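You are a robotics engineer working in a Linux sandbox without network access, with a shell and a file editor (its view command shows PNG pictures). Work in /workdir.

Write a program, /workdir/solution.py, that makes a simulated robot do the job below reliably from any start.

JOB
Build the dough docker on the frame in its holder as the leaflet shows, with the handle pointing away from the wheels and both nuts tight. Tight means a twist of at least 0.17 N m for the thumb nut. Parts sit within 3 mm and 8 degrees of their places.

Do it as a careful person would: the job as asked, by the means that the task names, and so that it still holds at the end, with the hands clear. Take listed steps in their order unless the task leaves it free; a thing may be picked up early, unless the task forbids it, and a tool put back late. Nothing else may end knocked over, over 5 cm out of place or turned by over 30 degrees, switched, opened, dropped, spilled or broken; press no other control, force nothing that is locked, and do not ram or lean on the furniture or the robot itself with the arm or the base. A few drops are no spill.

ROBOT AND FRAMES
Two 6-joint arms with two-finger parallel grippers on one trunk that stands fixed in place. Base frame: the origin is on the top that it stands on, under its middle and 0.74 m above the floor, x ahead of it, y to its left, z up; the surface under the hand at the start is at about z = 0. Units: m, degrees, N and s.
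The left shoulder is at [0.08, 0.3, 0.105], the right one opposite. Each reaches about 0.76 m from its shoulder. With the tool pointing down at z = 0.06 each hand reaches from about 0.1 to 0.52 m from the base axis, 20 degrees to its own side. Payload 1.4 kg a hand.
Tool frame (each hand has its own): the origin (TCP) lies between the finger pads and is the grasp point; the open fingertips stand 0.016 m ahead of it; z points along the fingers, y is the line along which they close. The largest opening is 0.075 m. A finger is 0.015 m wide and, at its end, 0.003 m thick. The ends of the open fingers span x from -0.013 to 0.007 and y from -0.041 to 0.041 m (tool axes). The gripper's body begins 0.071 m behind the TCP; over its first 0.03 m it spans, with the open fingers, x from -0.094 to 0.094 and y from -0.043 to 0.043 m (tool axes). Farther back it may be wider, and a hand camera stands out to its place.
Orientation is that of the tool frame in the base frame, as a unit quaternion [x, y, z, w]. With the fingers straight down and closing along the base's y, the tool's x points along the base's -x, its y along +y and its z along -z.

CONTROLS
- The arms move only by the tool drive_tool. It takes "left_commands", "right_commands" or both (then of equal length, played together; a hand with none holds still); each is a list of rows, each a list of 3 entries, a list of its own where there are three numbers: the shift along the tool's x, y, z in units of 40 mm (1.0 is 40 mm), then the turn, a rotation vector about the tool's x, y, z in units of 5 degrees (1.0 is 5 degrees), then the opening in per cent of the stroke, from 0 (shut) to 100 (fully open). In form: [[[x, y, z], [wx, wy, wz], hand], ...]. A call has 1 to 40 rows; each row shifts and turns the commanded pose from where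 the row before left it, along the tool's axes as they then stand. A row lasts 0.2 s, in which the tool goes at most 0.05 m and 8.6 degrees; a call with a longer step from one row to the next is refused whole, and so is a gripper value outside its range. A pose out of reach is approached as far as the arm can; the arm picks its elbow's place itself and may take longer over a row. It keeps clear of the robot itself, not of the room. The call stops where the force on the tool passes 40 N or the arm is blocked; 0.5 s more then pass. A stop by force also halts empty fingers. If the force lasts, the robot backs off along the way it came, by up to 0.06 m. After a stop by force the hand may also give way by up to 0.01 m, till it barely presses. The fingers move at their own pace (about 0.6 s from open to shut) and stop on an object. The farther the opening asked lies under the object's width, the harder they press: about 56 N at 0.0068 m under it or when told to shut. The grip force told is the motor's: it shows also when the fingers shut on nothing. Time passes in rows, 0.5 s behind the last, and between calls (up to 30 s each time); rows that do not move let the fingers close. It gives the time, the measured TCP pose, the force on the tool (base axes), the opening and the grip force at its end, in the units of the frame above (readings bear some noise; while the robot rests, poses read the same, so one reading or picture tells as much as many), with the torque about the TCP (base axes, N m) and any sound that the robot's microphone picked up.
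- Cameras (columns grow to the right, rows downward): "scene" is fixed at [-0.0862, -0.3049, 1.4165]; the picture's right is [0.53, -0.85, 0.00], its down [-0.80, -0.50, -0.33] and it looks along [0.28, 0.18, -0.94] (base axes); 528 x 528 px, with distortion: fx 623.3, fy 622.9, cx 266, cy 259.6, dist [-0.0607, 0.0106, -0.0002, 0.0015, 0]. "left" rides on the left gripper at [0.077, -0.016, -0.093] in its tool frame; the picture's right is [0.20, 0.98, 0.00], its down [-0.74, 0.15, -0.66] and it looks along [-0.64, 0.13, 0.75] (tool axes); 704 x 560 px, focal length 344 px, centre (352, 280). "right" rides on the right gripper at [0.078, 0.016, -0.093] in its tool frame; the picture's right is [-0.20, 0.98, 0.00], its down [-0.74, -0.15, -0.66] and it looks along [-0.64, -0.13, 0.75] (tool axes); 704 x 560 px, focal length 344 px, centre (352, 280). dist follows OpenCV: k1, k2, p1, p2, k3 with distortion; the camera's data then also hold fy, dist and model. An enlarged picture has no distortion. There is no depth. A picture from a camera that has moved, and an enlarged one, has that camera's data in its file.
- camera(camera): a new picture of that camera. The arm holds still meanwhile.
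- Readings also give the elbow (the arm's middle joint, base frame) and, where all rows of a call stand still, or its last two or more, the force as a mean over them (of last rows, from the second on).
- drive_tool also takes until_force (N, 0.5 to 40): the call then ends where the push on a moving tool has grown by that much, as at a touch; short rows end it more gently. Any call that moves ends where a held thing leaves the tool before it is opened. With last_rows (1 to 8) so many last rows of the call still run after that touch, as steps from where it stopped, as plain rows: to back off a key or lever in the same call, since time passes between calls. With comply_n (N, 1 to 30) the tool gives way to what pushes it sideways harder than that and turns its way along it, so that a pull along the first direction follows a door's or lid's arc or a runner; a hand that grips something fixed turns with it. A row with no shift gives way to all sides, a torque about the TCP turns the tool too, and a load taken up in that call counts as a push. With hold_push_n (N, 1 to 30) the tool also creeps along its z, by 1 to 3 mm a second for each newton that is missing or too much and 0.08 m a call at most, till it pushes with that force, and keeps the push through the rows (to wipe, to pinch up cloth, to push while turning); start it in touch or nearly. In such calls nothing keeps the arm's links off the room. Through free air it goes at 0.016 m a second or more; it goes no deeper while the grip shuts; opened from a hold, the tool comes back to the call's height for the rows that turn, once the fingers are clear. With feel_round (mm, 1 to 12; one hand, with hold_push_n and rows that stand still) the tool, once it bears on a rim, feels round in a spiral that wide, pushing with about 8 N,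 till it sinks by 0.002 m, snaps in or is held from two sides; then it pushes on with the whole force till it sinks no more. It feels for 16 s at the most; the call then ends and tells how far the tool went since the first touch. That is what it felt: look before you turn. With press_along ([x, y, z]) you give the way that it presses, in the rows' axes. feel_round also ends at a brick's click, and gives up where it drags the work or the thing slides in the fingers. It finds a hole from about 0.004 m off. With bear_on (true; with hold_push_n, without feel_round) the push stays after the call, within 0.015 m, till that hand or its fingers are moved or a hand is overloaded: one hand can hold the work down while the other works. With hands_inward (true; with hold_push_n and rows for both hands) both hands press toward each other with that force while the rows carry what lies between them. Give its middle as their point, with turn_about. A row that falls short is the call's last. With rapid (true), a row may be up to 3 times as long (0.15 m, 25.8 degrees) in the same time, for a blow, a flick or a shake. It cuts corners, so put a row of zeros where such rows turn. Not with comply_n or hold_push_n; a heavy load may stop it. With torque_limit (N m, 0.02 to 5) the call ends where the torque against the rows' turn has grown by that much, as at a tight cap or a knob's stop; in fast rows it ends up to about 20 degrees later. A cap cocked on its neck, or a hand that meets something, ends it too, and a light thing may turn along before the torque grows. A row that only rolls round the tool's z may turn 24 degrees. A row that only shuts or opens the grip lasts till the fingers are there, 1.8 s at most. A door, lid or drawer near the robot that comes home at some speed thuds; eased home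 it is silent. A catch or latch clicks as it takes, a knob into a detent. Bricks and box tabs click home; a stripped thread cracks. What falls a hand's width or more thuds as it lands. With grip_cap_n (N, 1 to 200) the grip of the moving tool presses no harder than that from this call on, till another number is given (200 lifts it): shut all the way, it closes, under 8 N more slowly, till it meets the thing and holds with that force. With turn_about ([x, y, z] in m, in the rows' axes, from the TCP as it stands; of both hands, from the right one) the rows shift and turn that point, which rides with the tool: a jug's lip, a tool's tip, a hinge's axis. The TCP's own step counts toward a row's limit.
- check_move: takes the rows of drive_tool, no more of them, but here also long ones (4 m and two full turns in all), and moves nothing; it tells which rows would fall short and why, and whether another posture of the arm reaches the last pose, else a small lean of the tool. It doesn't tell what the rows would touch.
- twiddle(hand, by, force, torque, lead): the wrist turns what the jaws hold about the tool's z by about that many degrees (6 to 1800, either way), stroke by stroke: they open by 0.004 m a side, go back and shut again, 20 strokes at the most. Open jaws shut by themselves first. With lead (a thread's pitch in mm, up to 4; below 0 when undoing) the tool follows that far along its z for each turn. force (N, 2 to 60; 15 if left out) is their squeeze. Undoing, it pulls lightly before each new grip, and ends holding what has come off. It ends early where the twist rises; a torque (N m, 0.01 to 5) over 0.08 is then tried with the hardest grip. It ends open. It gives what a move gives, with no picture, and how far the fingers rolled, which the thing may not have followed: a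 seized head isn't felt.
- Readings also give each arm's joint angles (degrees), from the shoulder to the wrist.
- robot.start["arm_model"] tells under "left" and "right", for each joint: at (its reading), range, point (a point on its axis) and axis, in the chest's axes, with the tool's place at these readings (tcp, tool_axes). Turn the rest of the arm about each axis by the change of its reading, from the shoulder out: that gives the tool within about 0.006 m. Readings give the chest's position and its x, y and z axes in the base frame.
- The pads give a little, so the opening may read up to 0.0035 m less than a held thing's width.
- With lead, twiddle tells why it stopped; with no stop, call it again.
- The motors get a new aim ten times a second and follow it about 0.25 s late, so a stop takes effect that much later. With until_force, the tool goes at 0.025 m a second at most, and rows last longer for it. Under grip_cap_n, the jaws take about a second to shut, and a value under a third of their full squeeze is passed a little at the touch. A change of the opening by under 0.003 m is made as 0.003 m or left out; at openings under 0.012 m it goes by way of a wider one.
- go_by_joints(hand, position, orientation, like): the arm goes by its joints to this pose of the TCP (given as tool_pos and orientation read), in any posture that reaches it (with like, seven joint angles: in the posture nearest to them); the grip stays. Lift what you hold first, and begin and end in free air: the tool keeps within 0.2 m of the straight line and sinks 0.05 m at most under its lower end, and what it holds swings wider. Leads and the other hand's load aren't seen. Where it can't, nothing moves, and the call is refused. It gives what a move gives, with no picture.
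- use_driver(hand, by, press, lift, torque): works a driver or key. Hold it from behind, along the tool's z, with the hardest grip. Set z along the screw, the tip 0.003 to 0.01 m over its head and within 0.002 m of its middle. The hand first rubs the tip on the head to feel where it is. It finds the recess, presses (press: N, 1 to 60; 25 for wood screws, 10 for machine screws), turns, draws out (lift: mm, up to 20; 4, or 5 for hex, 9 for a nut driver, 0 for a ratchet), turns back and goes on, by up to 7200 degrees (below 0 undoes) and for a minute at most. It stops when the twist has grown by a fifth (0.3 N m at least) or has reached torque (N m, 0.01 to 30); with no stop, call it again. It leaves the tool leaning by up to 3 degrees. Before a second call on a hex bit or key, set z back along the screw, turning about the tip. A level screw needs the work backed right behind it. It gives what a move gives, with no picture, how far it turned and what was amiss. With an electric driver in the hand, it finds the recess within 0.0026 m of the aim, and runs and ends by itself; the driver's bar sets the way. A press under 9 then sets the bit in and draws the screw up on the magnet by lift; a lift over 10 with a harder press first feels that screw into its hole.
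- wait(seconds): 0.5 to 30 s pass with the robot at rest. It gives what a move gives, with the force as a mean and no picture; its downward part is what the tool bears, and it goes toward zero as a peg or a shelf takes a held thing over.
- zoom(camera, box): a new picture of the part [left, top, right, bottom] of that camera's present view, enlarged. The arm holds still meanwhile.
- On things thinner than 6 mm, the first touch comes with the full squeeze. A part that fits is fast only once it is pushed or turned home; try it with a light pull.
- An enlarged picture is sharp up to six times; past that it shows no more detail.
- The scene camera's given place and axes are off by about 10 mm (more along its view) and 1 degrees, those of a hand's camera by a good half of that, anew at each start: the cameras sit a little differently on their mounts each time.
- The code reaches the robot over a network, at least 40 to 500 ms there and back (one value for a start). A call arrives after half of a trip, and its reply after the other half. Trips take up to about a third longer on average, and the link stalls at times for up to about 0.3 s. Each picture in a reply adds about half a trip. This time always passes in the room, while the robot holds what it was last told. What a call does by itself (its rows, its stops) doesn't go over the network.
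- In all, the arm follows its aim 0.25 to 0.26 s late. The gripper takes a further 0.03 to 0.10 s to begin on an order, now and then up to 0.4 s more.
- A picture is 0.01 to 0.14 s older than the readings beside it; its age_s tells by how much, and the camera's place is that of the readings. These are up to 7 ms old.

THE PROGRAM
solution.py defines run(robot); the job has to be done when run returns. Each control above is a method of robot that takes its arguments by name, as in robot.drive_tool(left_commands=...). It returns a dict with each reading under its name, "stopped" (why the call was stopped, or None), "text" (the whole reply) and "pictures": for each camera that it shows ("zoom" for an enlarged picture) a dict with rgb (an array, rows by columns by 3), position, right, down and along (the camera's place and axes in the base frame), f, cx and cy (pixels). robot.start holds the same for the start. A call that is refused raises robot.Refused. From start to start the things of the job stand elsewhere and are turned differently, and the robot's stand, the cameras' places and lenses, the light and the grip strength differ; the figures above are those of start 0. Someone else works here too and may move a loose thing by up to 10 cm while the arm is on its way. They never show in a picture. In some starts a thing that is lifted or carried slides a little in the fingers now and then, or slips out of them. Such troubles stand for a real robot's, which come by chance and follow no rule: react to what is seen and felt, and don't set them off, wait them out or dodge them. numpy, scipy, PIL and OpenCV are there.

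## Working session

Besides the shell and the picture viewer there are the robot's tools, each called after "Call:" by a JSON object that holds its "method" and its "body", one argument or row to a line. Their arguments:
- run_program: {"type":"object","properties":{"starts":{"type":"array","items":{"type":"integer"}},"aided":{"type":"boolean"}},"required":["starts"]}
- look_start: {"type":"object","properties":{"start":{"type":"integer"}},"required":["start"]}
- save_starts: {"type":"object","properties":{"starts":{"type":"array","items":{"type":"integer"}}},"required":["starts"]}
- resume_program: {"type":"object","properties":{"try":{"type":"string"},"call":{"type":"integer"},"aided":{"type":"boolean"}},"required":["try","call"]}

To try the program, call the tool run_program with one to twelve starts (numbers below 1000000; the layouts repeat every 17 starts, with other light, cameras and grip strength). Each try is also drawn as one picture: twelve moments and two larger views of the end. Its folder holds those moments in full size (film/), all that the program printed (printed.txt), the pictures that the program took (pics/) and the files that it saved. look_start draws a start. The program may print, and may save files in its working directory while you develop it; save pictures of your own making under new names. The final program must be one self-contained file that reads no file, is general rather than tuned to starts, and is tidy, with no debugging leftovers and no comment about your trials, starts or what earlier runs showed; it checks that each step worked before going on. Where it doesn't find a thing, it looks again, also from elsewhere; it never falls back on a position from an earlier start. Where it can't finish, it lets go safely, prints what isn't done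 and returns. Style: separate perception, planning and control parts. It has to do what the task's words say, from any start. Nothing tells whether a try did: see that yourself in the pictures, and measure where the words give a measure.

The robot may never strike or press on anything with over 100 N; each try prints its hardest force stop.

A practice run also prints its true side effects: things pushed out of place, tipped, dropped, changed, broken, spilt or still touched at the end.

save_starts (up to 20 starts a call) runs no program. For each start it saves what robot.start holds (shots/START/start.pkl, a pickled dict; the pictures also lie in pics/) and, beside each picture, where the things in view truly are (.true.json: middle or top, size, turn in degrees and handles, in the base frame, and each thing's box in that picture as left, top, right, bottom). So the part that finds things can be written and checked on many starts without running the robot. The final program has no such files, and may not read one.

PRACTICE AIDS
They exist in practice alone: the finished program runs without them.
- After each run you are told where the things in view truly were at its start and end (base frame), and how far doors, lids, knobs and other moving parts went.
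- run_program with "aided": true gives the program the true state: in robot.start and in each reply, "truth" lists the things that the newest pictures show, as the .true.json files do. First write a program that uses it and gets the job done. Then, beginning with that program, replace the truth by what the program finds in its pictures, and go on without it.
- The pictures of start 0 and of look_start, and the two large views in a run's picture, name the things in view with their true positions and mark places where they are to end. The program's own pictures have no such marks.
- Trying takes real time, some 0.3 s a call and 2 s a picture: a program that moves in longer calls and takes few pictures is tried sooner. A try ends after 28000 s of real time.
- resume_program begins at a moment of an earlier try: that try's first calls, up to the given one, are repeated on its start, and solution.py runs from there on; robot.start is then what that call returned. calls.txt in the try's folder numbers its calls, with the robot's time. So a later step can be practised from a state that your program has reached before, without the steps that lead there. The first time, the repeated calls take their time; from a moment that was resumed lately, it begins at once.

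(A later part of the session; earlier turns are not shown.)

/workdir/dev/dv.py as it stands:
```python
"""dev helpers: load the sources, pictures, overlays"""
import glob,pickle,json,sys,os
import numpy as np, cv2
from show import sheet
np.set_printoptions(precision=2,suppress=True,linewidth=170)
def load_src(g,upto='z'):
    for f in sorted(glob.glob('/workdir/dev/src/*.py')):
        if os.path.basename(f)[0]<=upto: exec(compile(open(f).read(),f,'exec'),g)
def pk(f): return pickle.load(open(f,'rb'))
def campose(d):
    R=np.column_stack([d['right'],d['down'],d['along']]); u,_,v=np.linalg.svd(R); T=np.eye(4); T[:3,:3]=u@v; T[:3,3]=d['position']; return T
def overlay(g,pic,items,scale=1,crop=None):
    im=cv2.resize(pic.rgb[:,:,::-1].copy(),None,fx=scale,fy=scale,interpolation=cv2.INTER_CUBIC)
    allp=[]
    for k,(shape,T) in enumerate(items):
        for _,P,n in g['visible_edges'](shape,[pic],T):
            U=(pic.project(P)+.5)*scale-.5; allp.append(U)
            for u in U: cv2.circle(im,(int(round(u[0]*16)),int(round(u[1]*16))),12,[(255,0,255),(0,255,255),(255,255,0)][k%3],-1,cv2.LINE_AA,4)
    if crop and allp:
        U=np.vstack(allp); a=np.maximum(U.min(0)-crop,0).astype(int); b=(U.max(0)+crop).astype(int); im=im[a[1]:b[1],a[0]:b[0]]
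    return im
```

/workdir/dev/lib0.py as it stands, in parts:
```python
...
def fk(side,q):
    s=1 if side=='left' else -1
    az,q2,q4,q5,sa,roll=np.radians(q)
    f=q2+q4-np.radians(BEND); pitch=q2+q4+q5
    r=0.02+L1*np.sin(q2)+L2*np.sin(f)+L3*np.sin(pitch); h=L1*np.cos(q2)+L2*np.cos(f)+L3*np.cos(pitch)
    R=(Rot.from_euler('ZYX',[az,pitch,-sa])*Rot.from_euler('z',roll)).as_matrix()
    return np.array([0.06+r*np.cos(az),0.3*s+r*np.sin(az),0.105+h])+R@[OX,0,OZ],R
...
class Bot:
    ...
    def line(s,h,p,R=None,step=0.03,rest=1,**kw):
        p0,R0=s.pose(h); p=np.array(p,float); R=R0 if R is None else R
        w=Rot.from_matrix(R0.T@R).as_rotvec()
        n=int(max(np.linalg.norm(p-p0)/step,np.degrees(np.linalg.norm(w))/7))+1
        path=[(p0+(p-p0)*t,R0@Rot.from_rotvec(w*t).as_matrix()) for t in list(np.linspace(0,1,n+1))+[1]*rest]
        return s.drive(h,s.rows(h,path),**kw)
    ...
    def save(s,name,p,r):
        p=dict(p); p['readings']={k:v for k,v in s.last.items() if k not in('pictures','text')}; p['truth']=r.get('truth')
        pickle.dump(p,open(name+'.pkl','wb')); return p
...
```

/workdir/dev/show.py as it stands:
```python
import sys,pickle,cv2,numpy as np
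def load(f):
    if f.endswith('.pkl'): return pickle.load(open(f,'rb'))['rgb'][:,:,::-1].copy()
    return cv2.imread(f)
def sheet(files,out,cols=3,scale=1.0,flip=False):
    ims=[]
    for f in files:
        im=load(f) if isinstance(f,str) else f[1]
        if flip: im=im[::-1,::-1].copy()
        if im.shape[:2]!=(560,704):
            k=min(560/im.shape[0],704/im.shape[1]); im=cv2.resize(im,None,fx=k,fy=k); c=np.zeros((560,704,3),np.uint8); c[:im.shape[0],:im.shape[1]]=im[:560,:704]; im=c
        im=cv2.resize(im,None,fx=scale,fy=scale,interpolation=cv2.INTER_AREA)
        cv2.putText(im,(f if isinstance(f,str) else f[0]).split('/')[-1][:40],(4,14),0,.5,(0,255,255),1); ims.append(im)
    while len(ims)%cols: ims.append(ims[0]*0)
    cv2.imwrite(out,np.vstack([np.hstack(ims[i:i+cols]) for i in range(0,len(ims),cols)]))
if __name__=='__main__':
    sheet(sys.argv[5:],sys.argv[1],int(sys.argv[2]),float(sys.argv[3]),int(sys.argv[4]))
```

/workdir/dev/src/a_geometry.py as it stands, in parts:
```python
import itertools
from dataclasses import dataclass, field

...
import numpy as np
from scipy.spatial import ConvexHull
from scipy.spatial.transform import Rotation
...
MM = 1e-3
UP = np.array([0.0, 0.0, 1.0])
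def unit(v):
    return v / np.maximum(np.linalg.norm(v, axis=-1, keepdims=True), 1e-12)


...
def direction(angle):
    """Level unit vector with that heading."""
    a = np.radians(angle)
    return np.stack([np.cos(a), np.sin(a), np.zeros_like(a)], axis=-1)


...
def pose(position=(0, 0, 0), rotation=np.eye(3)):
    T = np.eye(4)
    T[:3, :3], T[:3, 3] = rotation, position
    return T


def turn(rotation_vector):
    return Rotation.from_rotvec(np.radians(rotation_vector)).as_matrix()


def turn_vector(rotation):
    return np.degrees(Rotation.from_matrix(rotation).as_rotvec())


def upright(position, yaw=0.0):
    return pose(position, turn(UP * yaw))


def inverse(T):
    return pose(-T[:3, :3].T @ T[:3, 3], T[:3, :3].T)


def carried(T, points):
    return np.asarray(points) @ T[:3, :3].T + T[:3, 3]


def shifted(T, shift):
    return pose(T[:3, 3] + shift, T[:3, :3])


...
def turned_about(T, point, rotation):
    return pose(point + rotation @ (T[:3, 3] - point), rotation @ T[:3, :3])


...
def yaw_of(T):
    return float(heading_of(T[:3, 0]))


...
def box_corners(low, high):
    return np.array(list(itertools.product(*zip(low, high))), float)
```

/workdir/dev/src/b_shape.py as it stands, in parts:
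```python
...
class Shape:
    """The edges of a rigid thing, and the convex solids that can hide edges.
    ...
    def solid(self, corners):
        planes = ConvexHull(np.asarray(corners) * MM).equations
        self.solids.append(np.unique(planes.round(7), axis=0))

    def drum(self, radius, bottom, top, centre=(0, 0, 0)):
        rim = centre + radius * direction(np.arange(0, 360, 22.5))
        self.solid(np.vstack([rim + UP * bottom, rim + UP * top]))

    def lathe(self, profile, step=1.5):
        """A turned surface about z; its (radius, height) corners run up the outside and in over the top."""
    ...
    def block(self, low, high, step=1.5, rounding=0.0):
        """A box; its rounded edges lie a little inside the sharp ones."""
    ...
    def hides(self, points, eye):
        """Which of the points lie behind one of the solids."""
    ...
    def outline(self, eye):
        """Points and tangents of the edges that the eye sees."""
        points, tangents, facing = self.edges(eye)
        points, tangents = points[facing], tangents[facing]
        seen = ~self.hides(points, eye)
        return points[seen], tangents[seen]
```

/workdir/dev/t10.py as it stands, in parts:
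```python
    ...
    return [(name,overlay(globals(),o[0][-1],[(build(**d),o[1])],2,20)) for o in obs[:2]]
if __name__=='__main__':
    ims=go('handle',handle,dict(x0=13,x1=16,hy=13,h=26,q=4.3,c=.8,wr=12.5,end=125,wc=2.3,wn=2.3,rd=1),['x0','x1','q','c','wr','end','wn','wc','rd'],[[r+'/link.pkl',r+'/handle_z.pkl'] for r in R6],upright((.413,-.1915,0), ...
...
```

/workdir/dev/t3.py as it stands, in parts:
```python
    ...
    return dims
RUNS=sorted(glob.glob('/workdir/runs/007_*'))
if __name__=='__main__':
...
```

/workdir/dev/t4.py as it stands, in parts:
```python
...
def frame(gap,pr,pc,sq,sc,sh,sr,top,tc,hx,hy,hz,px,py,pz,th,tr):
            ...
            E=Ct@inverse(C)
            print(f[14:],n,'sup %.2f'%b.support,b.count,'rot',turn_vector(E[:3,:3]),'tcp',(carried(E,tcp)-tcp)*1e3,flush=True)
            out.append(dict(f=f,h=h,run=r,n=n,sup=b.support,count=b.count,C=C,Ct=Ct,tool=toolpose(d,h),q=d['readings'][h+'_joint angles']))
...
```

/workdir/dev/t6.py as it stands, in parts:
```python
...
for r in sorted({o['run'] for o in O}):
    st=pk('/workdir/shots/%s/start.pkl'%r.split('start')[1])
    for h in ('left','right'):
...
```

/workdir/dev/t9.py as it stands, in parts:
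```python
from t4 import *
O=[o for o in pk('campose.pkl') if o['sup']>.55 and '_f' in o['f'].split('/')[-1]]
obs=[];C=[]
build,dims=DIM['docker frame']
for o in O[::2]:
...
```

```bash
cd /workdir/dev; cat > src/c_things.py <<'EOF'
# =============================================================================
# The things of the job (millimetres); each stands on its origin, its bore along z
# =============================================================================
ROUND_POST, SQUARE_POST = -26.0, 26.0     # along the frame's x
PLATE_TOP, SHOULDER, STUD_TOP = 21.0, 133.0, 150.0
REST_HEIGHT = 12.0                        # of the block that the top link lies on
LEAFLET_WIDTH, LEAFLET_LENGTH, LEAFLET_LEAN = 420.0, 325.0, 36.0


@dataclass(frozen=True)
class Solid:
    """What the planner keeps clear of: a box whose sides are widened by a radius."""
    pose: np.ndarray
    half: np.ndarray
    radius: float = 0.0

    def at(self, T):
        return Solid(T @ self.pose, self.half, self.radius)

    def distances(self, points):
        out = np.abs((points - self.pose[:3, 3]) @ self.pose[:3, :3]) - self.half
        side = np.hypot(np.maximum(out[..., 0], 0), np.maximum(out[..., 1], 0)) - self.radius
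        ends = out[..., 2]
        return np.hypot(np.maximum(side, 0), np.maximum(ends, 0)) + np.minimum(np.maximum(side, ends), 0)


def box(low, high):
    return Solid(pose(np.add(low, high) / 2 * MM), np.subtract(high, low) / 2 * MM)


def cylinder(radius, bottom, top, x=0.0):
    return Solid(pose((x * MM, 0, (bottom + top) / 2 * MM)), UP * (top - bottom) / 2 * MM, radius * MM)


def tube_shape(radius, height, bore, chamfer=0.8):
    shape = Shape()
    shape.lathe([(0, 0), (radius - chamfer, 0), (radius, chamfer), (radius, height - chamfer),
                 (radius - chamfer, height), (bore + chamfer, height), (bore, height - chamfer), (bore, 0)], 1.2)
    shape.drum(radius - 0.4, 0, height - chamfer)
    return shape


def wheel_shape(spikes=True):
    shape = tube_shape(17.95, 14, 6.25)
    for out in direction(np.arange(0.0, 360 * spikes, 36)):
        side = np.cross(UP, out)
        shape.rod(18.5 * out + 7 * UP, 27.2 * out + 7 * UP, 2.46, 1.47, 2)
        shape.line(28 * out + 7 * UP - 0.6 * side, 28 * out + 7 * UP + 0.6 * side, UP, out)
    return shape


def nut_shape():
    shape = Shape()
    shape.lathe([(0, 0), (7.5, 0), (7.5, 4.5), (11.5, 4.5), (11.5, 5.5)], 1)
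    shape.lathe([(11.3, 15.4), (11.3, 16.4), (10.7, 17), (3.6, 17), (2.8, 16.2), (2.8, 0)], 0.8)
    shape.rod(5.5 * UP, 15.5 * UP, 11.8, 11.8, 0.8)
    shape.drum(11.3, 4.5, 16.4)
    return shape


def handle_shape():
    shape = Shape()
    shape.block((-13.85, -13, 0), (17.8, 13, 26), 1.2, 1.5)
    for out in direction(np.arange(0.0, 360, 90)):
        side = 4.5 * np.cross(UP, out)
        shape.line(4.9 * out - side + 26 * UP, 4.9 * out + side + 26 * UP, UP, UP, 0.8)
    wood = Shape()
    wood.lathe([(11.3, 18), (12.85, 19.5), (12.85, 121.8), (10.8, 123.9), (0, 123.9)], 2)
    wood.drum(12.5, 19.5, 121.8)
    return shape.add(wood, pose(13 * MM * UP, turn([0, 90, 0])))


def link_shape():
    shape = Shape()
    shape.block((-40, -14, 0), (40, 14, 8), 1.5, 0.4)
    hole = Shape()
    hole.lathe([(4.6, 8), (3.6, 8), (3.6, 0)], 0.8)
    for x in (ROUND_POST, SQUARE_POST):
        shape.add(hole, pose((x * MM, 0, 0)))
    return shape


def frame_shape():
    shape = Shape()
    shape.block((-39.85, -13.85, 13), (39.85, 13.85, 20.8), 2)
    shape.block((SQUARE_POST - 4.1, -4.1, PLATE_TOP), (SQUARE_POST + 4.1, 4.1, SHOULDER - 0.3), 1.5, 1.3)
    post = Shape()
    post.lathe([(5.91, PLATE_TOP), (5.91, SHOULDER - 1.3), (4.7, SHOULDER - 0.1), (2.93, SHOULDER - 0.1),
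                (2.93, SHOULDER)], 1.5)
    post.drum(5.9, PLATE_TOP, SHOULDER - 1.3)
    shape.add(post, pose((ROUND_POST * MM, 0, 0)))
    stud = Shape()
    stud.lathe([(2.92, SHOULDER + 0.5), (2.9, STUD_TOP - 1), (1.9, STUD_TOP), (0, STUD_TOP)], 0.8)
    stud.drum(2.9, SHOULDER, STUD_TOP - 1)
    for x in (ROUND_POST, SQUARE_POST):
        shape.add(stud, pose((x * MM, 0, 0)))
    return shape


def holder_shape():
    shape = Shape()
    shape.block((-65.15, -40.15, 0), (65.15, 40.15, 20.25), 3, 1)
    return shape


@lru_cache(maxsize=32)
def finger_shape(opening):
    """Both fingers in the tool's axes at that opening (mm)."""
    shape = Shape()
    x, y, z = np.eye(3)
    for out in (y, -y):
        def at(*corner):
            return corner[0] * x + (opening / 2 + corner[1]) * out + corner[2] * z
        shape.line(at(7, 1.8, 15), at(7.7, 6.4, -13.3), x, out, 1)
        shape.line(at(7.7, 6.4, -13.3), at(8.2, 20.5, -48), x, out, 1.5)
        shape.line(at(7, 0, 15), at(7.7, 0.4, -13.3), x, -out, 1)
        shape.line(at(7.7, 0.4, -13.3), at(8.2, 2.5, -48), x, -out, 3)
        shape.line(at(-7.4, 0, 16), at(6, 0, 16), -out, z, 1)
        shape.line(at(-7.4, 0, 15.5), at(-40, 1, -25), -out, -x, 1.5)
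        shape.line(at(6.7, 0.6, 15.7), at(6.7, 1.2, 15.7), x, z, 0.4)
        knee = [(7.7, 0.6, -13.3), (7.7, 6.4, -13.3), (-30, 0.8, -13.3), (-30, 6.4, -13.3)]
        shape.solid([at(*c) for c in knee + [(7, 0, 16), (7, 1.8, 16), (-7.4, 0, 16), (-7.4, 1.8, 16)]])
        shape.solid([at(*c) for c in knee + [(8.2, 2.8, -48), (8.2, 20.5, -48), (-55, 4.5, -48), (-55, 20.5, -48)]])
    shape.solid(box_corners((-95, -55, -90), (12, 55, -48)))
    return shape


@dataclass(frozen=True, eq=False)
class Kind:
    name: str
    shape: Shape
    height: float
    width: float          # where the fingers take it
    solids: tuple
    spin: float           # the least turn about z that leaves it alike; 0 if any does
    sites: tuple          # where it is taken: x of the grip, height of the fingers' lowest corner


WHEEL = Kind("wheel", wheel_shape(), 14, 36, (cylinder(18, 0, 14), cylinder(28.5, 4.5, 9.5)), 36, ((0, 7.0),))
RING = Kind("spacer ring", tube_shape(11.45, 10, 6.3), 10, 23, (cylinder(11.5, 0, 10),), 0, ((0, 1.8),))
SLEEVE = Kind("sleeve", tube_shape(11.4, 43, 5.95), 43, 23, (cylinder(11.5, 0, 43),), 0, ((0, 16.0), (0, 28.0)))
NUT = Kind("thumb nut", nut_shape(), 17, 23.5, (cylinder(12, 0, 17),), 0, ((0, 5.0),))
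HANDLE = Kind("handle", handle_shape(), 26, 26, (box((-14, -13, 0), (124, 13, 26)),), 360,
              ((2, 5.0), (2, 13.0), (32, 3.0), (48, 3.0)))
LINK = Kind("top link", link_shape(), 8, 28, (box((-40, -14, 0), (40, 14, 8)),), 180, ((0, 1.5),))
STOCK = {WHEEL: 5, RING: 4, SLEEVE: 2, HANDLE: 1, LINK: 1, NUT: 2}

FRAME, HOLDER = frame_shape(), holder_shape()
FRAME_IN_HOLDER = Shape().add(FRAME).add(HOLDER)
HUB = wheel_shape(spikes=False)


@dataclass(eq=False)
class Thing:
    kind: Kind
    pose: np.ndarray

    @property
    def middle(self):
        return carried(self.pose, self.kind.solids[0].pose[:3, 3])

    def solids(self):
        return [solid.at(self.pose) for solid in self.kind.solids]


@dataclass(frozen=True)
class Step:
    """One step of the leaflet: the part, and where its origin ends on the frame."""
    kind: Kind
    x: float
    z: float

    @property
    def seat(self):
        return pose((self.x * MM, 0, self.z * MM))

    def __str__(self):
        place = {ROUND_POST: "the round post", SQUARE_POST: "the square post"}.get(self.x, "both studs")
        return f"{self.kind.name} on {place}, {self.z - PLATE_TOP:.0f} mm up"


def leaflet_steps():
    steps = []
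    for x, kinds in ((ROUND_POST, [WHEEL] + [RING, WHEEL] * 4), (SQUARE_POST, [SLEEVE, HANDLE, SLEEVE])):
        z = PLATE_TOP
        for kind in kinds:
            steps.append(Step(kind, x, z))
            z += kind.height
    return steps + [Step(LINK, 0.0, SHOULDER)] + [Step(NUT, x, SHOULDER + LINK.height)
                                                  for x in (ROUND_POST, SQUARE_POST)]


EOF
cat > src/d_fit.py <<'EOF'
# =============================================================================
# Perception: fitting edge models to pictures
# =============================================================================
class Picture:
    """One picture with its camera's lens; points are given in the camera's axes."""

    def __init__(self, rgb, focal, centre):
        self.rgb, self.focal, self.centre = rgb, focal, np.array(centre, float)
        self.size = np.array(rgb.shape[1::-1])
        self._slopes, self._reduced = None, {}

    @classmethod
    def of(cls, data):
        return cls(np.asarray(data["rgb"]), data["f"], (data["cx"] - 0.5, data["cy"] - 0.5))

    def reduced(self, factor):
        """The same view with about that many times fewer pixels across."""
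        factor = 2 ** (round(2 * np.log2(factor)) / 2)
        if factor <= 1:
            return self
        if factor not in self._reduced:
            rgb = cv2.resize(self.rgb, None, fx=1 / factor, fy=1 / factor, interpolation=cv2.INTER_AREA)
            self._reduced[factor] = Picture(rgb, self.focal / factor, (self.centre + 0.5) / factor - 0.5)
        return self._reduced[factor]

    def project(self, points):
        return self.centre + self.focal * points[..., :2] / np.maximum(points[..., 2:], 1e-3)

    def rays(self, pixels):
        flat = (np.asarray(pixels, float) - self.centre) / self.focal
        return np.concatenate([flat, np.ones_like(flat[..., :1])], axis=-1)

    def contains(self, pixels, margin=3):
        return np.all((pixels > margin) & (pixels < self.size - 1 - margin), axis=-1)

    def slopes(self):
        """Structure tensor of the log colours, in units of the picture's own grain."""
        if self._slopes is None:
            image = cv2.GaussianBlur(np.log(self.rgb.astype(np.float32) + 40), (0, 0), 0.9)
            gx = cv2.Scharr(image, cv2.CV_32F, 1, 0, scale=1 / 32)
            gy = cv2.Scharr(image, cv2.CV_32F, 0, 1, scale=1 / 32)
            tensor = np.dstack([np.sum(gx * gx, 2), np.sum(gx * gy, 2), np.sum(gy * gy, 2)])
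            grain = np.percentile(tensor[::4, ::4, 0] + tensor[::4, ::4, 2], 35)
            self._slopes = tensor / np.float32(8 * grain + 0.012 ** 2)
        return self._slopes

    def contrast(self, pixels, normals):
        """How strong an edge with each row's normal is at that row's pixels."""
        tensor = cv2.remap(self.slopes(), pixels.astype(np.float32), None, cv2.INTER_LINEAR)
        nx, ny = normals[:, :1].astype(np.float32), normals[:, 1:].astype(np.float32)
        across = nx * nx * tensor[..., 0] + 2 * nx * ny * tensor[..., 1] + ny * ny * tensor[..., 2]
        along = tensor[..., 0] + tensor[..., 2] - across
        return np.sqrt(np.maximum(across - 4 * along, 0))

    def crossings(self, pixels, normals, reach):
        """Edges met along each normal: their distances in pixels and how sure each is."""
        steps = np.arange(-reach - 1, reach + 2)
        profile = self.contrast(pixels[:, None] + steps[None, :, None] * normals[:, None], normals)
        before, here, after = profile[:, :-2], profile[:, 1:-1], profile[:, 2:]
        peak = (here > before) & (here >= after)
        offsets = steps[1:-1] + 0.5 * (after - before) / np.maximum(2 * here - before - after, 1e-6) * peak
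        return offsets, peak * here ** 2 / (1 + here ** 2)


@dataclass
class View:
    """Pictures taken from one place, and the solids in front of the camera (in its axes)."""
    pictures: list
    blind: Shape = field(default_factory=Shape)

    def behind(self, shape, T):
        """The same view with one more thing that hides edges."""
        return View(self.pictures, Shape().add(self.blind).add(shape, T, edges=False))

    def coarse(self, T, pixels_per_mm):
        """Its sharpest picture that holds the place, reduced to about that scale there."""
        place = T[:3, 3]
        picture = max(self.pictures, key=lambda p: p.focal if p.contains(p.project(place), 20) else -p.focal)
        return View([picture.reduced(picture.focal * MM / max(place[2], 0.03) / pixels_per_mm)], self.blind)

    def edges(self, shape, T):
        """The shape's visible edge points and their normals, each in the sharpest picture that holds it."""
        points, tangents = shape.outline(inverse(T)[:3, 3])
        points, tangents = carried(T, points), tangents @ T[:3, :3].T
        free = (points[:, 2] > 0.02) & ~self.blind.hides(points, np.zeros(3))
        for picture in sorted(self.pictures, key=lambda p: -p.focal):
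            mine = free & picture.contains(picture.project(points))
            free &= ~mine
            if mine.any():
                run = unit(tangents[mine, :2] - points[mine, :2] * tangents[mine, 2:] / points[mine, 2:])
                yield picture, points[mine], np.column_stack([-run[:, 1], run[:, 0]])


@dataclass
class Fit:
    pose: np.ndarray        # of the shape in the camera's axes
    support: float          # the share of its visible edges that the pictures show
    count: int              # how many edge points were in view
    weights: np.ndarray     # how firmly they fix its shift and turn, in its own axes


def trust(shift, tilt, spin):
    """Weights for a pose believed to within that shift (m), tilt of its z axis and spin about it."""
    spread = np.concatenate([np.broadcast_to(shift, 3), np.radians([*np.broadcast_to(tilt, 2), spin])])
    return np.diag(spread ** -2.0)


def drift(belief, T):
    """Shift and turn (radians) from the believed pose to T, in T's axes."""
    return np.concatenate([(T[:3, 3] - belief[:3, 3]) @ T[:3, :3],
                           np.radians(turn_vector(belief[:3, :3].T @ T[:3, :3]))])


def support_of(shape, view, T, slack=1.0):
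    """How well the pictures show the shape's edges at pose T, and how many are in view."""
    found = [np.zeros(0)]
    for picture, points, normals in view.edges(shape, T):
        offsets, sureness = picture.crossings(picture.project(points), normals, int(2 * slack + 1))
        found.append((sureness * np.exp(-0.5 * (offsets / slack) ** 2)).max(1))
    found = np.concatenate(found)
    return float(found.sum() / (len(found) + 10)), len(found)


def refine(shape, view, start, belief, weights, blurs=(3, 2, 1.4, 1, 0.8)):
    """Slides the shape onto the nearest edges, held loosely to the believed pose.

    The blurs (pixels) tell how far an edge may lie from the shape in each round.
    """
    T, firmness = start, weights
    for blur in blurs:
        rows, offsets, sureness = [], [], []
        for picture, points, normals in view.edges(shape, T):
            found = picture.crossings(picture.project(points), normals, int(2.5 * blur + 1))
            depth = points[:, 2:]
            pull = picture.focal / depth * np.column_stack([normals, -np.sum(normals * points[:, :2] / depth, 1)])
            rows.append(np.hstack([pull, np.cross(points - T[:3, 3], pull)]).reshape(-1, 3) @ T[:3, :3])
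            offsets.append(found[0])
            sureness.append(found[1])
        if not rows:
            break
        rows, offsets, sureness = np.vstack(rows).reshape(-1, 6), np.vstack(offsets), np.vstack(sureness)
        held = weights @ drift(belief, T)
        step = np.zeros(6)
        for _ in range(4):
            match = sureness * np.exp(-0.5 * ((offsets - (rows @ step)[:, None]) / blur) ** 2)
            match /= (match.sum(1, keepdims=True) + 0.25) * blur ** 2 * max(1.0, len(rows) / 100)
            firmness = (rows.T * match.sum(1)) @ rows + weights
            step = np.linalg.solve(firmness, rows.T @ np.sum(match * offsets, 1) - held)
        T = T @ pose(step[:3], turn(np.degrees(step[3:])))
    return Fit(T, *support_of(shape, view, T), firmness)


def sweep(shape, view, guesses, reach, keep):
    """Tries each guessed pose at all shifts across the view, up to reach (m); the best come first."""
    found = []
    for T in guesses:
        for picture, points, normals in view.edges(shape, T):
            middle, every = points.mean(0), max(1, len(points) // 120)
            span = min(40, int(reach * picture.focal / middle[2]) + 1)
            steps = np.arange(-span, span + 1.0)
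            shifts = np.stack(np.meshgrid(steps, steps), axis=-1).reshape(-1, 2)
            contrast = picture.contrast(picture.project(points[::every])[:, None] + shifts, normals[::every])
            score = np.sum(contrast / (1.5 + contrast), 0) / (len(contrast) + 10)
            score = score.reshape(len(steps), -1)
            peaks = np.flatnonzero(score >= cv2.dilate(score, np.ones((5, 5), np.uint8)))
            for index in peaks[np.argsort(-score.flat[peaks])[:keep]]:
                goal = picture.rays(picture.project(middle) + shifts[index]) * middle[2]
                found.append((score.flat[index], shifted(T, goal - middle)))
    return [T for _, T in sorted(found, key=lambda f: -f[0])[:keep]]


def locate(shape, view, belief, weights, reach, spins=(0,), guesses=None, scale=1.2, keep=3):
    """The best fit within reach (m) of the believed pose, at any of the spins about its z."""
    coarse = view.coarse(belief, scale)
    guesses = [T @ upright((0, 0, 0), spin) for T in guesses or [belief] for spin in spins]
    best = Fit(belief, 0.0, 0, weights)
    for T in sweep(shape, coarse, guesses, reach, keep):
        spun = belief @ upright((0, 0, 0), yaw_of(inverse(belief) @ T))
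        T = refine(shape, coarse, T, spun, weights, (2, 1.5, 1, 0.8)).pose
        best = max(best, refine(shape, view, T, spun, weights), key=lambda fit: fit.support)
    return best


EOF
sed -i 's/^from dataclasses import dataclass, field/from dataclasses import dataclass, field\nfrom functools import lru_cache/; s/^from scipy.spatial import ConvexHull/from scipy.optimize import least_squares\nfrom scipy.spatial import ConvexHull/' src/a_geometry.py
cat > src/e_arm.py <<'EOF'
# =============================================================================
# The arms: kinematics, and the errors of their readings
# =============================================================================
UPPER_ARM, FOREARM, WRIST, FOREARM_BEND = 0.264, 0.2522, 0.0739, np.radians(13.75)
TCP_FROM_WRIST = np.array([0.044, 0.0, 0.1664])
JOINT_LOW = np.array([-148.0, -88, 30, -88, -88, -118])
JOINT_HIGH = np.array([148.0, 118, 175, 88, 88, 118])
MAX_OPENING = 75.0


def spun(axis, angles):
    """Rotations about one of the base axes by all the angles (radians)."""
    R = np.zeros(np.shape(angles) + (3, 3))
    i, j = (axis + 1) % 3, (axis + 2) % 3
    R[..., axis, axis] = 1
    R[..., i, i] = R[..., j, j] = np.cos(angles)
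    R[..., j, i], R[..., i, j] = np.sin(angles), -np.sin(angles)
    return R


def tool_pose(position, heading, tilt):
    """The tool leaning by tilt from straight down, its fingertips toward the heading."""
    return pose(position, spun(2, np.radians(heading)) @ spun(1, np.radians(180 - tilt)))


def camera_pose(picture):
    left, _, right = np.linalg.svd(np.column_stack([picture[k] for k in ("right", "down", "along")]))
    return pose(picture["position"], left @ right)


def read_pose(reply, side):
    return pose(reply[f"{side}_tool_pos"], Rotation.from_quat(reply[f"{side}_orientation"]).as_matrix())


class Arm:
    """Joint angles are those read; the tool truly stands where they and their errors put it.

    All methods also take stacks of joint angles or poses.
    """

    def __init__(self, side, start):
        self.side = side
        points = np.array(start["arm_model"][side]["point"]) + start["chest position"]
        self.base = np.append(points[0, :2], points[1, 2])
        self.shoulder_lead = np.linalg.norm(points[1, :2] - points[0, :2])
        self.outward = np.sign(self.base[1])
        reading = read_pose(start, side)
        self.home = self.read_joints(reading)
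        self.lens = Picture.of(start["pictures"][side])
        self.read_mount = inverse(reading) @ camera_pose(start["pictures"][side])
        self.mount = self.read_mount
        self.set_errors(np.zeros(12))

    def set_errors(self, errors):
        """Joint offsets, a shift of the whole arm (mm) and a turn of the camera about the TCP."""
        self.errors = errors
        self.shift = errors[6:9] * MM + (self.reading(self.home) - self.reading(self.home + errors[:6]))[:3, 3]
        self.camera_turn = pose(rotation=turn(errors[9:]))

    def bones(self, joints):
        """Shoulder, elbow, end of the forearm and wrist."""
        swing, lift, elbow, nod = np.moveaxis(np.radians(joints), -1, 0)[:4]
        out = direction(np.degrees(swing))
        points = [self.base + self.shoulder_lead * out]
        for length, angle in ((UPPER_ARM, lift), (FOREARM, lift + elbow - FOREARM_BEND), (WRIST, lift + elbow + nod)):
            points.append(points[-1] + length * (np.sin(angle)[..., None] * out + np.cos(angle)[..., None] * UP))
        return points

    def reading(self, joints):
        """The tool's pose as the robot reads it."""
        swing, lift, elbow, nod, sway, roll = np.moveaxis(np.radians(joints), -1, 0)
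        T = np.zeros(swing.shape + (4, 4))
        T[..., :3, :3] = spun(2, swing) @ spun(1, lift + elbow + nod) @ spun(0, -sway) @ spun(2, roll)
        T[..., :3, 3] = self.bones(joints)[-1] + T[..., :3, :3] @ TCP_FROM_WRIST
        T[..., 3, 3] = 1
        return T

    def read_joints(self, T):
        """The joint angles that give this reading; NaN where it is out of reach."""
        wrist = T[..., :3, 3] - T[..., :3, :3] @ TCP_FROM_WRIST - self.base
        swing = np.arctan2(wrist[..., 1], wrist[..., 0])
        R = spun(2, -swing) @ T[..., :3, :3]
        pitch = np.arctan2(R[..., 0, 2], R[..., 2, 2]) % (2 * np.pi)
        sway = np.arcsin(np.clip(R[..., 1, 2], -1, 1))
        roll = np.arctan2(R[..., 1, 0], R[..., 1, 1])
        out = np.hypot(wrist[..., 0], wrist[..., 1]) - self.shoulder_lead - WRIST * np.sin(pitch)
        up = wrist[..., 2] - WRIST * np.cos(pitch)
        cosine = (out ** 2 + up ** 2 - UPPER_ARM ** 2 - FOREARM ** 2) / (2 * UPPER_ARM * FOREARM)
        bend = np.arccos(np.where(np.abs(cosine) < 1, cosine, np.nan))
        lift = np.arctan2(out, up) - np.arctan2(FOREARM * np.sin(bend), UPPER_ARM + FOREARM * np.cos(bend))
        elbow = bend + FOREARM_BEND
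        return np.degrees(np.stack([swing, lift, elbow, pitch - lift - elbow, sway, roll], axis=-1))

    @staticmethod
    def sag(joints):
        """How far the arm's own weight bends it beyond its readings."""
        _, lift, elbow, nod, sway, _ = np.moveaxis(np.radians(joints), -1, 0)
        hand = 0.15 * np.sin(lift + elbow + nod) * np.cos(sway)
        forearm = hand + 0.325 * np.sin(lift + elbow - FOREARM_BEND)
        whole = forearm + 0.47 * np.sin(lift)
        return np.stack([0 * hand, 1.3 * whole, forearm, 2 * hand, 0 * hand, 0 * hand], axis=-1)

    def true_joints(self, joints):
        return joints + self.errors[:6] + self.sag(joints) - self.sag(self.home)

    def tool(self, joints):
        """Where the tool truly is."""
        T = self.reading(self.true_joints(joints))
        T[..., :3, 3] += self.shift
        return T

    def camera(self, joints):
        return self.tool(joints) @ self.camera_in_tool

    @property
    def camera_in_tool(self):
        return self.camera_turn @ self.mount

    def joints_for(self, T):
        """The readings at which the tool is truly at T."""
        T = np.array(T)
        T[..., :3, 3] -= self.shift
        true = self.read_joints(T)
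        near = 2 * true - self.true_joints(true)
        return near + true - self.true_joints(near)

    @staticmethod
    def slack(joints):
        """Degrees left to the nearest joint limit; negative out of reach."""
        return np.nan_to_num(np.minimum(joints - JOINT_LOW, JOINT_HIGH - joints).min(-1), nan=-90)


@dataclass
class Shot:
    """A view from a hand camera, with the readings that it was taken at."""
    arm: Arm
    joints: np.ndarray
    view: View

    @property
    def camera(self):
        return self.arm.camera(self.joints)

    def seen(self, T):
        """A pose in the base frame as the camera should see it."""
        return inverse(self.camera) @ T

    def doubt(self, seen, shift=0.7 * MM, twist=0.3):
        """Covariance of such a pose, in its own axes, if the hand is off by that much."""
        lever = carried(inverse(self.arm.camera_in_tool @ seen), np.zeros(3))
        spread = np.eye(6)
        spread[:3, 3:] = -np.cross(lever, np.eye(3))
        return spread @ np.linalg.inv(trust(shift, twist, twist)) @ spread.T


# =============================================================================
# Perception: calibration
# =============================================================================
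def fit_mount(arm, shut, others):
    """Finds where the camera sits from its views of the fingers: one shut, and others by their openings."""
    belief = inverse(arm.read_mount)
    weights = trust(6 * MM, 0.4, 0.4)
    guesses = [shifted(belief, UP * depth * MM) for depth in range(-18, 19, 4)]
    best = Fit(belief, 0.0, 0, weights)
    for T in sweep(finger_shape(0), shut.coarse(belief, 1.4), guesses, 16 * MM, 6):
        for blur in (5, 4, 3, 2, 1.5, 1, 1):
            fits = [refine(finger_shape(opening), view, T, belief, weights / (len(others) + 1), (blur,))
                    for opening, view in [(0, shut), *others.items()]]
            firmness = sum(fit.weights for fit in fits)
            step = np.linalg.solve(firmness, sum(fit.weights @ drift(T, fit.pose) for fit in fits))
            T = T @ pose(step[:3], turn(np.degrees(step[3:])))
        found = Fit(T, np.mean([fit.support for fit in fits]), 0, firmness)
        best = max(best, found, key=lambda fit: fit.support)
    return best


class Calibration:
    """Works out the errors of both arms, and the holder's place, from sightings of the frame in it."""
    SPREAD = np.array([0.6, 0.5, 1.0, 2.8, 1.7, 2.6, 1.5, 1.5, 1.5, 0.4, 0.4, 0.4])

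    def __init__(self, arms):
        self.arms, self.sightings, self.place = arms, [], None

    @property
    def holder(self):
        return upright(np.append(self.place[:2] * MM, 0), self.place[2])

    def add(self, shot, fit):
        if self.place is None:
            first = shot.camera @ fit.pose
            self.place = np.append(first[:2, 3] / MM, yaw_of(first))
        doubt = np.linalg.inv(fit.weights) + shot.doubt(fit.pose)
        self.sightings.append((shot, fit.pose, np.linalg.cholesky(np.linalg.inv(doubt)).T))
        start = np.concatenate([self.place] + [arm.errors for arm in self.arms])
        self._misfit(least_squares(self._misfit, start, loss="soft_l1", f_scale=2.0, xtol=1e-4, diff_step=1e-4).x)

    def _misfit(self, values):
        self.place = values[:3]
        for arm, errors in zip(self.arms, values[3:].reshape(-1, 12)):
            arm.set_errors(errors)
        return np.concatenate([arm.errors / self.SPREAD for arm in self.arms]
                              + [root @ drift(shot.seen(self.holder), seen) for shot, seen, root in self.sightings])


EOF
cat > t11.py <<'EOF'
from dv import *
load_src(globals(),'e')
import time,lib0
O=pk('campose.pkl')
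def shot(arm,files):
    D=[pk(f) for f in files]; q=arm.read_joints(campose(D[0])@inverse(arm.read_mount)); w=round(D[0]['readings'][arm.side+'_width']*1e3)
    return Shot(arm,q,View([Picture.of(d) for d in D]).behind(finger_shape(w),inverse(arm.camera_in_tool)))
def setup(r,verbose=False):
    st=pk('/workdir/shots/%s/start.pkl'%r.split('start')[1]); arms=[Arm(h,st) for h in ('left','right')]; cal=Calibration(arms)
    for a in arms:
        V={k:View([Picture.of(pk(f'{r}/{a.side}_{k}_z.pkl')),Picture.of(pk(f'{r}/{a.side}_{k}.pkl'))]) for k in ('open','shut')}
        t=time.time(); f=fit_mount(a,V['shut'],{75:V['open']}); a.mount=inverse(f.pose)
        if verbose: print(r[-7:],a.side,'mount sup %.2f'%f.support,(a.mount-a.read_mount)[:3,3]*1e3,'%.1fs'%(time.time()-t))
    for a in arms:
        for k in (0,1,3,4,5):
            f=f'{r}/{a.side}_f{k}.pkl'
            if not os.path.exists(f): continue
            s=shot(a,[f,f.replace('.pkl','_z.pkl')]); F=[t for t in json.load(open(r+'/truth.json')) if t['name']=='docker frame'][0]
            W=upright([*F['centre'][:2],0],F['yaw']) if cal.place is None else cal.holder
            t=time.time()
            if k==0:
                tcp=a.tool(s.joints)[:3,3]
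                G=[s.seen(turned_about(W,tcp,turn([x,y,0]))) for x in (-6,-3,0,3,6) for y in (-6,-3,0,3,6)]
                fit=locate(FRAME_IN_HOLDER,View(s.view.pictures[:1],s.view.blind),s.seen(W),trust(.03,5,5),.025,guesses=G,scale=.7,keep=5)
                fit=refine(FRAME_IN_HOLDER,s.view,fit.pose,fit.pose,trust(.03,5,5))
            else: fit=locate(FRAME_IN_HOLDER,s.view,s.seen(W),trust(.01,2,2),.008,scale=.8,keep=2)
            pre=drift(s.seen(W),fit.pose); t1=time.time()
            if fit.support>.45: cal.add(s,fit)
            if verbose: print('  ',a.side,k,'sup %.2f'%fit.support,fit.count,pre[:3]*1e3,np.degrees(pre[3:]),'%.1f %.1fs'%(t1-t,time.time()-t1))
    return arms,cal,F
if __name__=='__main__':
  for r in sorted(glob.glob('/workdir/runs/007_*')):
    arms,cal,F=setup(r,len(sys.argv)>1)
    print(r[-7:],'frame err',cal.place-[F['centre'][0]*1e3,F['centre'][1]*1e3,F['yaw']],len(cal.sightings))
    for a in arms:
        E=[]
        for o in O:
            if o['run']==r and o['h']==a.side and o['sup']>.5 and o['count']>1000 and '_f' not in o['f'][20:]:
                C=a.camera(a.read_joints(o['C']@inverse(a.read_mount))); P=carried(o['Ct'],[0,0,.15]); e=C@inverse(o['Ct']); E.append(np.r_[(carried(e,P)-P)*1e3,turn_vector(e[:3,:3])])
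        print('    ',a.side,a.errors.round(1),len(E),'mean',np.mean(E,0).round(1),'max',np.abs(E).max(0).round(1))
EOF
export OMP_NUM_THREADS=1; python3 - <<'EOF'
import sys; sys.path.insert(0,'/workdir/dev')
from dv import *
load_src(globals(),'e')
import lib0
st=pk('/workdir/shots/0/start.pkl'); a=Arm('left',st); print(a.base,a.shoulder_lead,a.home)
q=np.array([[10,20,80,50,30,-40.],[-30,40,60,20,-50,70]])
print(a.read_joints(a.reading(q)), lib0.fk('left',q[0])[0]-a.reading(q[0])[:3,3])
a.set_errors(np.ones(12)*2); print(a.joints_for(a.tool(q)))
EOF
time python3 t11.py v 2>&1 | head -48
```

```text
[0.06 0.3  0.11] 0.020000249998437525 [-0.34 25.18 77.53 78.43 -0.24 -0.45]
[[ 10.  20.  80.  50.  30. -40.]
 [-30.  40.  60.  20. -50.  70.]] [-0. -0. -0.]
[[ 10.  20.  80.  50.  30. -40.]
 [-30.  40.  60.  20. -50.  70.]]
_start0 left mount sup 0.64 [-1.04 -4.   -3.92] 0.3s
_start0 right mount sup 0.63 [ 4.77 -2.34 -5.39] 0.4s
   left 0 sup 0.78 780 [ -1.07 -10.48  -8.75] [-3.55 -0.75 -1.05] 0.4 0.1s
   left 1 sup 0.75 759 [-2.62  2.4   0.7 ] [0.38 0.48 0.15] 0.1 0.1s
   left 3 sup 0.58 333 [-3.91 -1.46  1.46] [-0.43  0.11 -0.64] 0.1 0.1s
   left 4 sup 0.68 423 [ 1.77 -1.97 -0.71] [-0.26 -0.24  0.01] 0.1 0.1s
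   left 5 sup 0.64 321 [-0.23 -1.2   1.36] [-0.27  0.14  0.45] 0.1 0.1s
   right 0 sup 0.77 718 [-30.4    9.16  17.92] [4.82 2.81 0.63] 0.4 0.3s
   right 1 sup 0.33 876 [-6.15  8.74 -1.84] [1.06 0.44 1.6 ] 0.1 0.0s
   right 3 sup 0.72 558 [-1.35 14.67 13.68] [ 5.84  2.39 -0.32] 0.1 0.2s
   right 4 sup 0.51 467 [-10.3    6.79  16.98] [3.58 3.43 0.48] 0.1 0.2s
   right 5 sup 0.44 408 [-2.65 10.93  6.01] [ 3.11  0.77 -0.17] 0.1 0.0s
_start0 frame err [-0.38 17.1   0.53] 8
     left [-0.4 -0.2  0.1 -1.9  2.5 -0.9 -2.8 17.  -0.3 -0.7 -0.1  0.1] 3 mean [-2.7 16.  -0.3  0.7  0.1  0.3] max [ 3.3 16.8  0.6  1.1  0.1  0.5]
     right [-0. -0.  0.  0.  0.  0. -0.  0.  0. -0.  0. -0.] 3 mean [ 0.9 -6.2  7.8 -3.2 -5.2  0.9] max [ 2.8 12.5 10.   4.9  5.4  1. ]
start11 left mount sup 0.62 [-2.9  -3.36  1.01] 0.3s
start11 right mount sup 0.64 [ 2.89 -0.61  3.36] 0.3s
   left 0 sup 0.74 882 [-15.07   9.24 -12.67] [-0.59  3.6  -1.41] 0.5 0.1s
   left 1 sup 0.73 695 [ 0.26  4.14 -0.62] [0.46 0.12 0.26] 0.1 0.1s
   left 3 sup 0.58 351 [ 0.96 -1.26  0.81] [ 0.28 -0.21 -0.11] 0.1 0.1s
   left 4 sup 0.58 358 [2.6  0.68 0.25] [ 0.05 -0.   -0.03] 0.1 0.1s
   left 5 sup 0.61 307 [-1.39 -1.5  -0.38] [-0.05  0.86  0.19] 0.1 0.1s
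   right 0 sup 0.81 753 [ 4.61 -6.56 -2.79] [-0.58  0.09 -0.64] 0.5 0.2s
   right 1 sup 0.75 792 [-1.18 -0.95 -2.2 ] [-0.5   0.42 -0.41] 0.1 0.1s
   right 3 sup 0.65 376 [-2.79 -4.63 -3.65] [-1.54  0.12 -0.99] 0.1 0.2s
   right 4 sup 0.66 443 [-0.56  1.28  0.12] [ 0.18 -0.1   0.04] 0.2 0.1s
   right 5 sup 0.56 379 [-1.08  2.   -2.52] [ 0.12  0.6  -1.17] 0.1 0.1s
start11 frame err [ 3.78 -2.86 -0.75] 10
     left [-0.3  0.2  0.2 -4.2  0.4 -1.1  1.  -2.7 -0.9  0.1 -0.   0.2] 3 mean [ 2.9 -1.  -0.5 -0.1  0.1 -1. ] max [3.6 1.8 1.4 0.4 0.3 1.1]
     right [ 0.  0. -0. -0. -0. -0. -0. -0.  0.  0. -0.  0.] 6 mean [ 1.3 -0.6 -1.9 -0.8  0.8 -0.6] max [3.  2.5 5.5 1.3 1.8 0.8]
start13 left mount sup 0.68 [1.78 4.67 3.58] 0.4s
start13 right mount sup 0.63 [0.62 0.77 0.61] 0.4s
   left 0 sup 0.73 582 [ 15.29 -20.69   8.04] [-1.06 -2.99 -5.05] 0.4 0.1s
   left 1 sup 0.73 673 [-0.58  9.7   1.09] [1.39 0.   0.37] 0.1 0.1s
   left 3 sup 0.60 356 [-3.    1.73  0.2 ] [0.07 0.47 0.52] 0.1 0.1s
   left 4 sup 0.69 609 [ 1.03 -1.58 -1.71] [-0.41  0.32  0.15] 0.1 0.1s
   left 5 sup 0.61 435 [-0.15 -1.66  1.09] [-0.36 -0.17  0.32] 0.1 0.1s
   right 0 sup 0.71 781 [ 7.98 -9.12 -5.83] [-1.93 -1.52 -0.9 ] 0.4 0.2s
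   right 1 sup 0.73 786 [ 6.2  -5.35 -5.5 ] [-1.82 -1.17 -1.11] 0.1 0.1s
   right 3 sup 0.43 376 [-0.99 -1.37 -0.53] [-0.82 -0.26  0.8 ] 0.1 0.0s
   right 4 sup 0.62 444 [ 5.62 -2.58  0.13] [-1.16 -1.83 -0.5 ] 0.1 0.1s
   right 5 sup 0.60 355 [ 2.79 -4.17 -5.65] [-1.72 -0.42 -1.07] 0.1 0.1s
start13 frame err [ 4.13 -4.32 -0.64] 9
     left [-0.5 -0.1  0.9  2.1  2.6 -4.1  2.7 -1.4  0.7  0.1  0.1  0.1] 2 mean [ 4.8 -3.3 -2.   0.7  0.3 -1. ] max [5.1 4.  3.6 1.4 0.4 1.2]
     right [-0.  0.  0. -0.  0. -0.  0.  0. -0. -0.  0.  0.] 4 mean [ 0.  -1.3 -2.3 -2.6  2.2 -0.3] max [3.  3.6 6.5 2.9 3.4 0.6]
start14 left mount sup 0.65 [-9.29 -3.37 -0.37] 0.3s
start14 right mount sup 0.63 [-2.   -3.63  4.38] 0.3s
   left 0 sup 0.80 727 [10.54  1.2   4.92] [ 0.88 -1.03 -0.9 ] 0.4 0.1s
real	0m36.065s
user	0m34.626s
sys	0m0.559s
```

```bash
cd /workdir/dev; sed -i 's/, xtol=1e-4, diff_step=1e-4)/, ftol=1e-4)/' src/e_arm.py; export OMP_NUM_THREADS=1; time python3 t11.py v > /tmp/o.txt; grep -v "^   [lr]" /tmp/o.txt | grep -v mount; grep mount /tmp/o.txt | awk '{printf "%s ",$5}'; echo; grep "^   [lr]" /tmp/o.txt | awk '{printf "%s ",$4}'
```

```text
_start0 frame err [ 2.72  0.3  -0.18] 10
     left [-0.4 -0.1  0.3 -2.3  2.6 -0.3 -0.2  1.7 -0.4 -0.3 -0.1  0.1] 3 mean [ 0.1  0.3 -0.   0.5  0.1 -0.2] max [1.6 1.3 0.5 1.  0.2 0.4]
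     right [ 0.1  0.1  0.7  5.1  0.4  0.9  0.2 -1.7  1.1  0.1 -0.2  0.2] 3 mean [ 1.  -2.3  1.4 -1.3  0.3  0.1] max [2.1 2.6 1.7 1.4 0.3 0.1]
start11 frame err [4.41 0.35 0.05] 10
     left [ 0.   0.1  0.  -3.9  0.4 -1.5 -0.2 -1.  -0.9 -0.2 -0.   0.2] 3 mean [ 1.7  0.7 -0.8  0.   0.1 -0.3] max [3.3 1.6 1.6 0.5 0.2 0.4]
     right [-0.4  0.2  0.9 -1.5  1.  -1.2  0.2  1.   0.1  0.2 -0.1 -0.2] 6 mean [ 1.3  1.1 -0.4 -0.6  0.2  0.4] max [3.1 2.5 2.9 1.  0.3 0.6]
start13 frame err [ 1.16 -1.29  0.14] 10
     left [-0.3 -0.2  0.4  2.6  2.5 -4.7 -0.5 -0.   0.6 -0.3  0.1  0.2] 2 mean [ 1.5 -1.3 -2.   0.9  0.2 -0.3] max [1.6 2.2 3.5 1.5 0.4 0.5]
     right [-0.5  0.   0.3 -1.7  2.6 -0.7  0.5  0.  -0.2  0.2 -0.1  0.1] 4 mean [ 1.3 -1.3 -0.1 -0.7  0.4  0.4] max [2.5 2.  1.3 0.8 0.5 0.7]
start14 frame err [ 1.01 -0.98 -0.06] 10
     left [ 0.1 -0.   0.7  0.7 -0.2 -0.6  0.1  0.8 -0.8 -0.4  0.2  0. ] 3 mean [ 0.8  0.4 -1.2  0.3  0.2 -0.2] max [1.3 2.  1.7 0.4 0.3 0.5]
     right [ 0.2  0.2  0.2  3.6 -0.3 -1.4 -0.1 -0.8 -0.1  0.2 -0.1  0.1] 1 mean [ 0.2 -1.4 -0.2 -0.9 -0.1  0.2] max [0.2 1.4 0.2 0.9 0.1 0.2]
start15 frame err [2.69 0.01 0.07] 10
     left [-0.5 -0.2  0.4  0.5  3.5 -1.5 -0.3  1.1  0.3 -0.2 -0.1  0.2] 2 mean [ 0.4 -1.  -0.2  0.3 -0.1  0.1] max [2.6 1.7 0.5 0.9 0.4 0.2]
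     right [-0.1 -0.1  0.6 -1.2 -0.1  1.7  0.3 -1.1  0.7  0.3 -0.2  0.2] 2 mean [ 1.4 -1.1  0.9 -0.1 -0.1  0.3] max [1.4 1.9 1.  0.3 0.1 0.4]
start16 frame err [ 3.35 -0.63  0.08] 10
     left [-0.   0.1  0.3 -0.4  0.5  1.  -0.1  0.2  0.2 -0.3 -0.   0.2] 2 mean [ 1.7  0.2  0.8  0.4 -0.  -0.1] max [2.6 1.  1.1 0.7 0.1 0.3]
     right [-0.   0.1 -0.1  0.9 -0.2  1.2  0.1 -0.2  1.6  0.2  0.1  0.1] 1 mean [ 1.3 -1.   1.4 -0.3  0.2  0.3] max [1.3 1.  1.4 0.3 0.2 0.3]
_start2 frame err [ 5.84 -0.73 -0.68] 9
     left [ 0.1 -0.1  2.2 -5.  -0.2  0.3 -0.   0.2 -0.5  0.  -0.2  0.1] 2 mean [ 1.9  0.2 -0.6  0.1  0.  -0.8] max [3.5 0.6 1.4 0.5 0.1 1. ]
     right [-0.1  0.1  0.1  1.3 -2.4  3.1  0.  -0.2  0.1  0.5 -0.   0.1] 2 mean [ 2.7  0.3 -0.2 -0.3  0.2 -0.5] max [4.2 0.8 0.5 0.5 0.4 0.6]
_start5 frame err [ 3.29 -1.52 -0.3 ] 9
     left [ 0.2  0.5  0.1 -2.5  0.6  1.3  0.1  0.  -0.4 -0.2  0.   0.4] 3 mean [ 0.9 -0.3  1.1  0.4  0.2 -0.4] max [2.9 2.6 1.9 0.8 0.3 0.5]
     right [-0.  -0.1  0.2  1.6 -1.  -0.2 -0.1 -0.   0.5  0.3  0.2  0. ] 2 mean [ 0.1 -0.8 -0.  -0.3  0.3 -0.1] max [1.7 1.2 0.8 0.6 0.5 0.3]
_start7 frame err [ 3.69 -1.62 -0.24] 10
     left [-0.1  0.4  0.6 -0.3  2.1 -1.2 -0.2 -0.2 -0.3 -0.  -0.2 -0.1] 3 mean [ 1.3 -0.4  0.4  0.4  0.3 -0.4] max [2.  2.7 1.  0.8 0.5 0.7]
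     right [-0.3 -0.  -0.1 -3.3 -1.1  3.9  0.2  0.2 -1.   0.1  0.2 -0.1] 2 mean [ 1.8 -0.4 -0.3 -0.1  0.4 -0. ] max [3.  1.4 0.6 0.3 0.5 0.2]
_start9 frame err [ 2.77 -0.15 -0.33] 10
     left [ 0.3  0.1  0.4 -0.9 -0.6  3.9  0.1  0.3  0.1 -0.2 -0.2 -0.1] 4 mean [ 1.4  0.6 -1.6  0.7  0.3 -0.4] max [1.9 2.2 3.  0.8 0.6 0.5]
     right [-0.  -0.   0.7  2.4  0.4  4.6 -0.1 -0.3  0.6  0.4  0.  -0.1] 4 mean [ 1.  -1.3  0.2 -1.   0.3 -0. ] max [1.8 2.  0.5 1.3 0.7 0.3]
0.64 0.63 0.62 0.64 0.68 0.63 0.65 0.63 0.66 0.52 0.66 0.63 0.65 0.63 0.67 0.59 0.66 0.64 0.66 0.62 
0.78 0.75 0.58 0.68 0.64 0.77 0.77 0.72 0.51 0.69 0.74 0.73 0.58 0.58 0.61 0.81 0.75 0.64 0.66 0.57 0.73 0.73 0.60 0.69 0.62 0.71 0.73 0.65 0.62 0.60 0.80 0.77 0.61 0.66 0.66 0.79 0.76 0.67 0.50 0.64 0.75 0.74 0.55 0.64 0.62 0.76 0.76 0.64 0.52 0.57 0.80 0.78 0.54 0.65 0.63 0.77 0.73 0.64 0.49 0.62 0.77 0.75 0.43 0.59 0.52 0.79 0.77 0.68 0.51 0.65 0.69 0.71 0.66 0.66 0.44 0.76 0.74 0.65 0.59 0.61 0.77 0.73 0.46 0.66 0.61 0.79 0.77 0.71 0.65 0.63 0.73 0.75 0.57 0.63 0.58 0.79 0.77 0.72 0.61 0.63 
real	0m37.596s
user	0m36.196s
sys	0m0.351s
```

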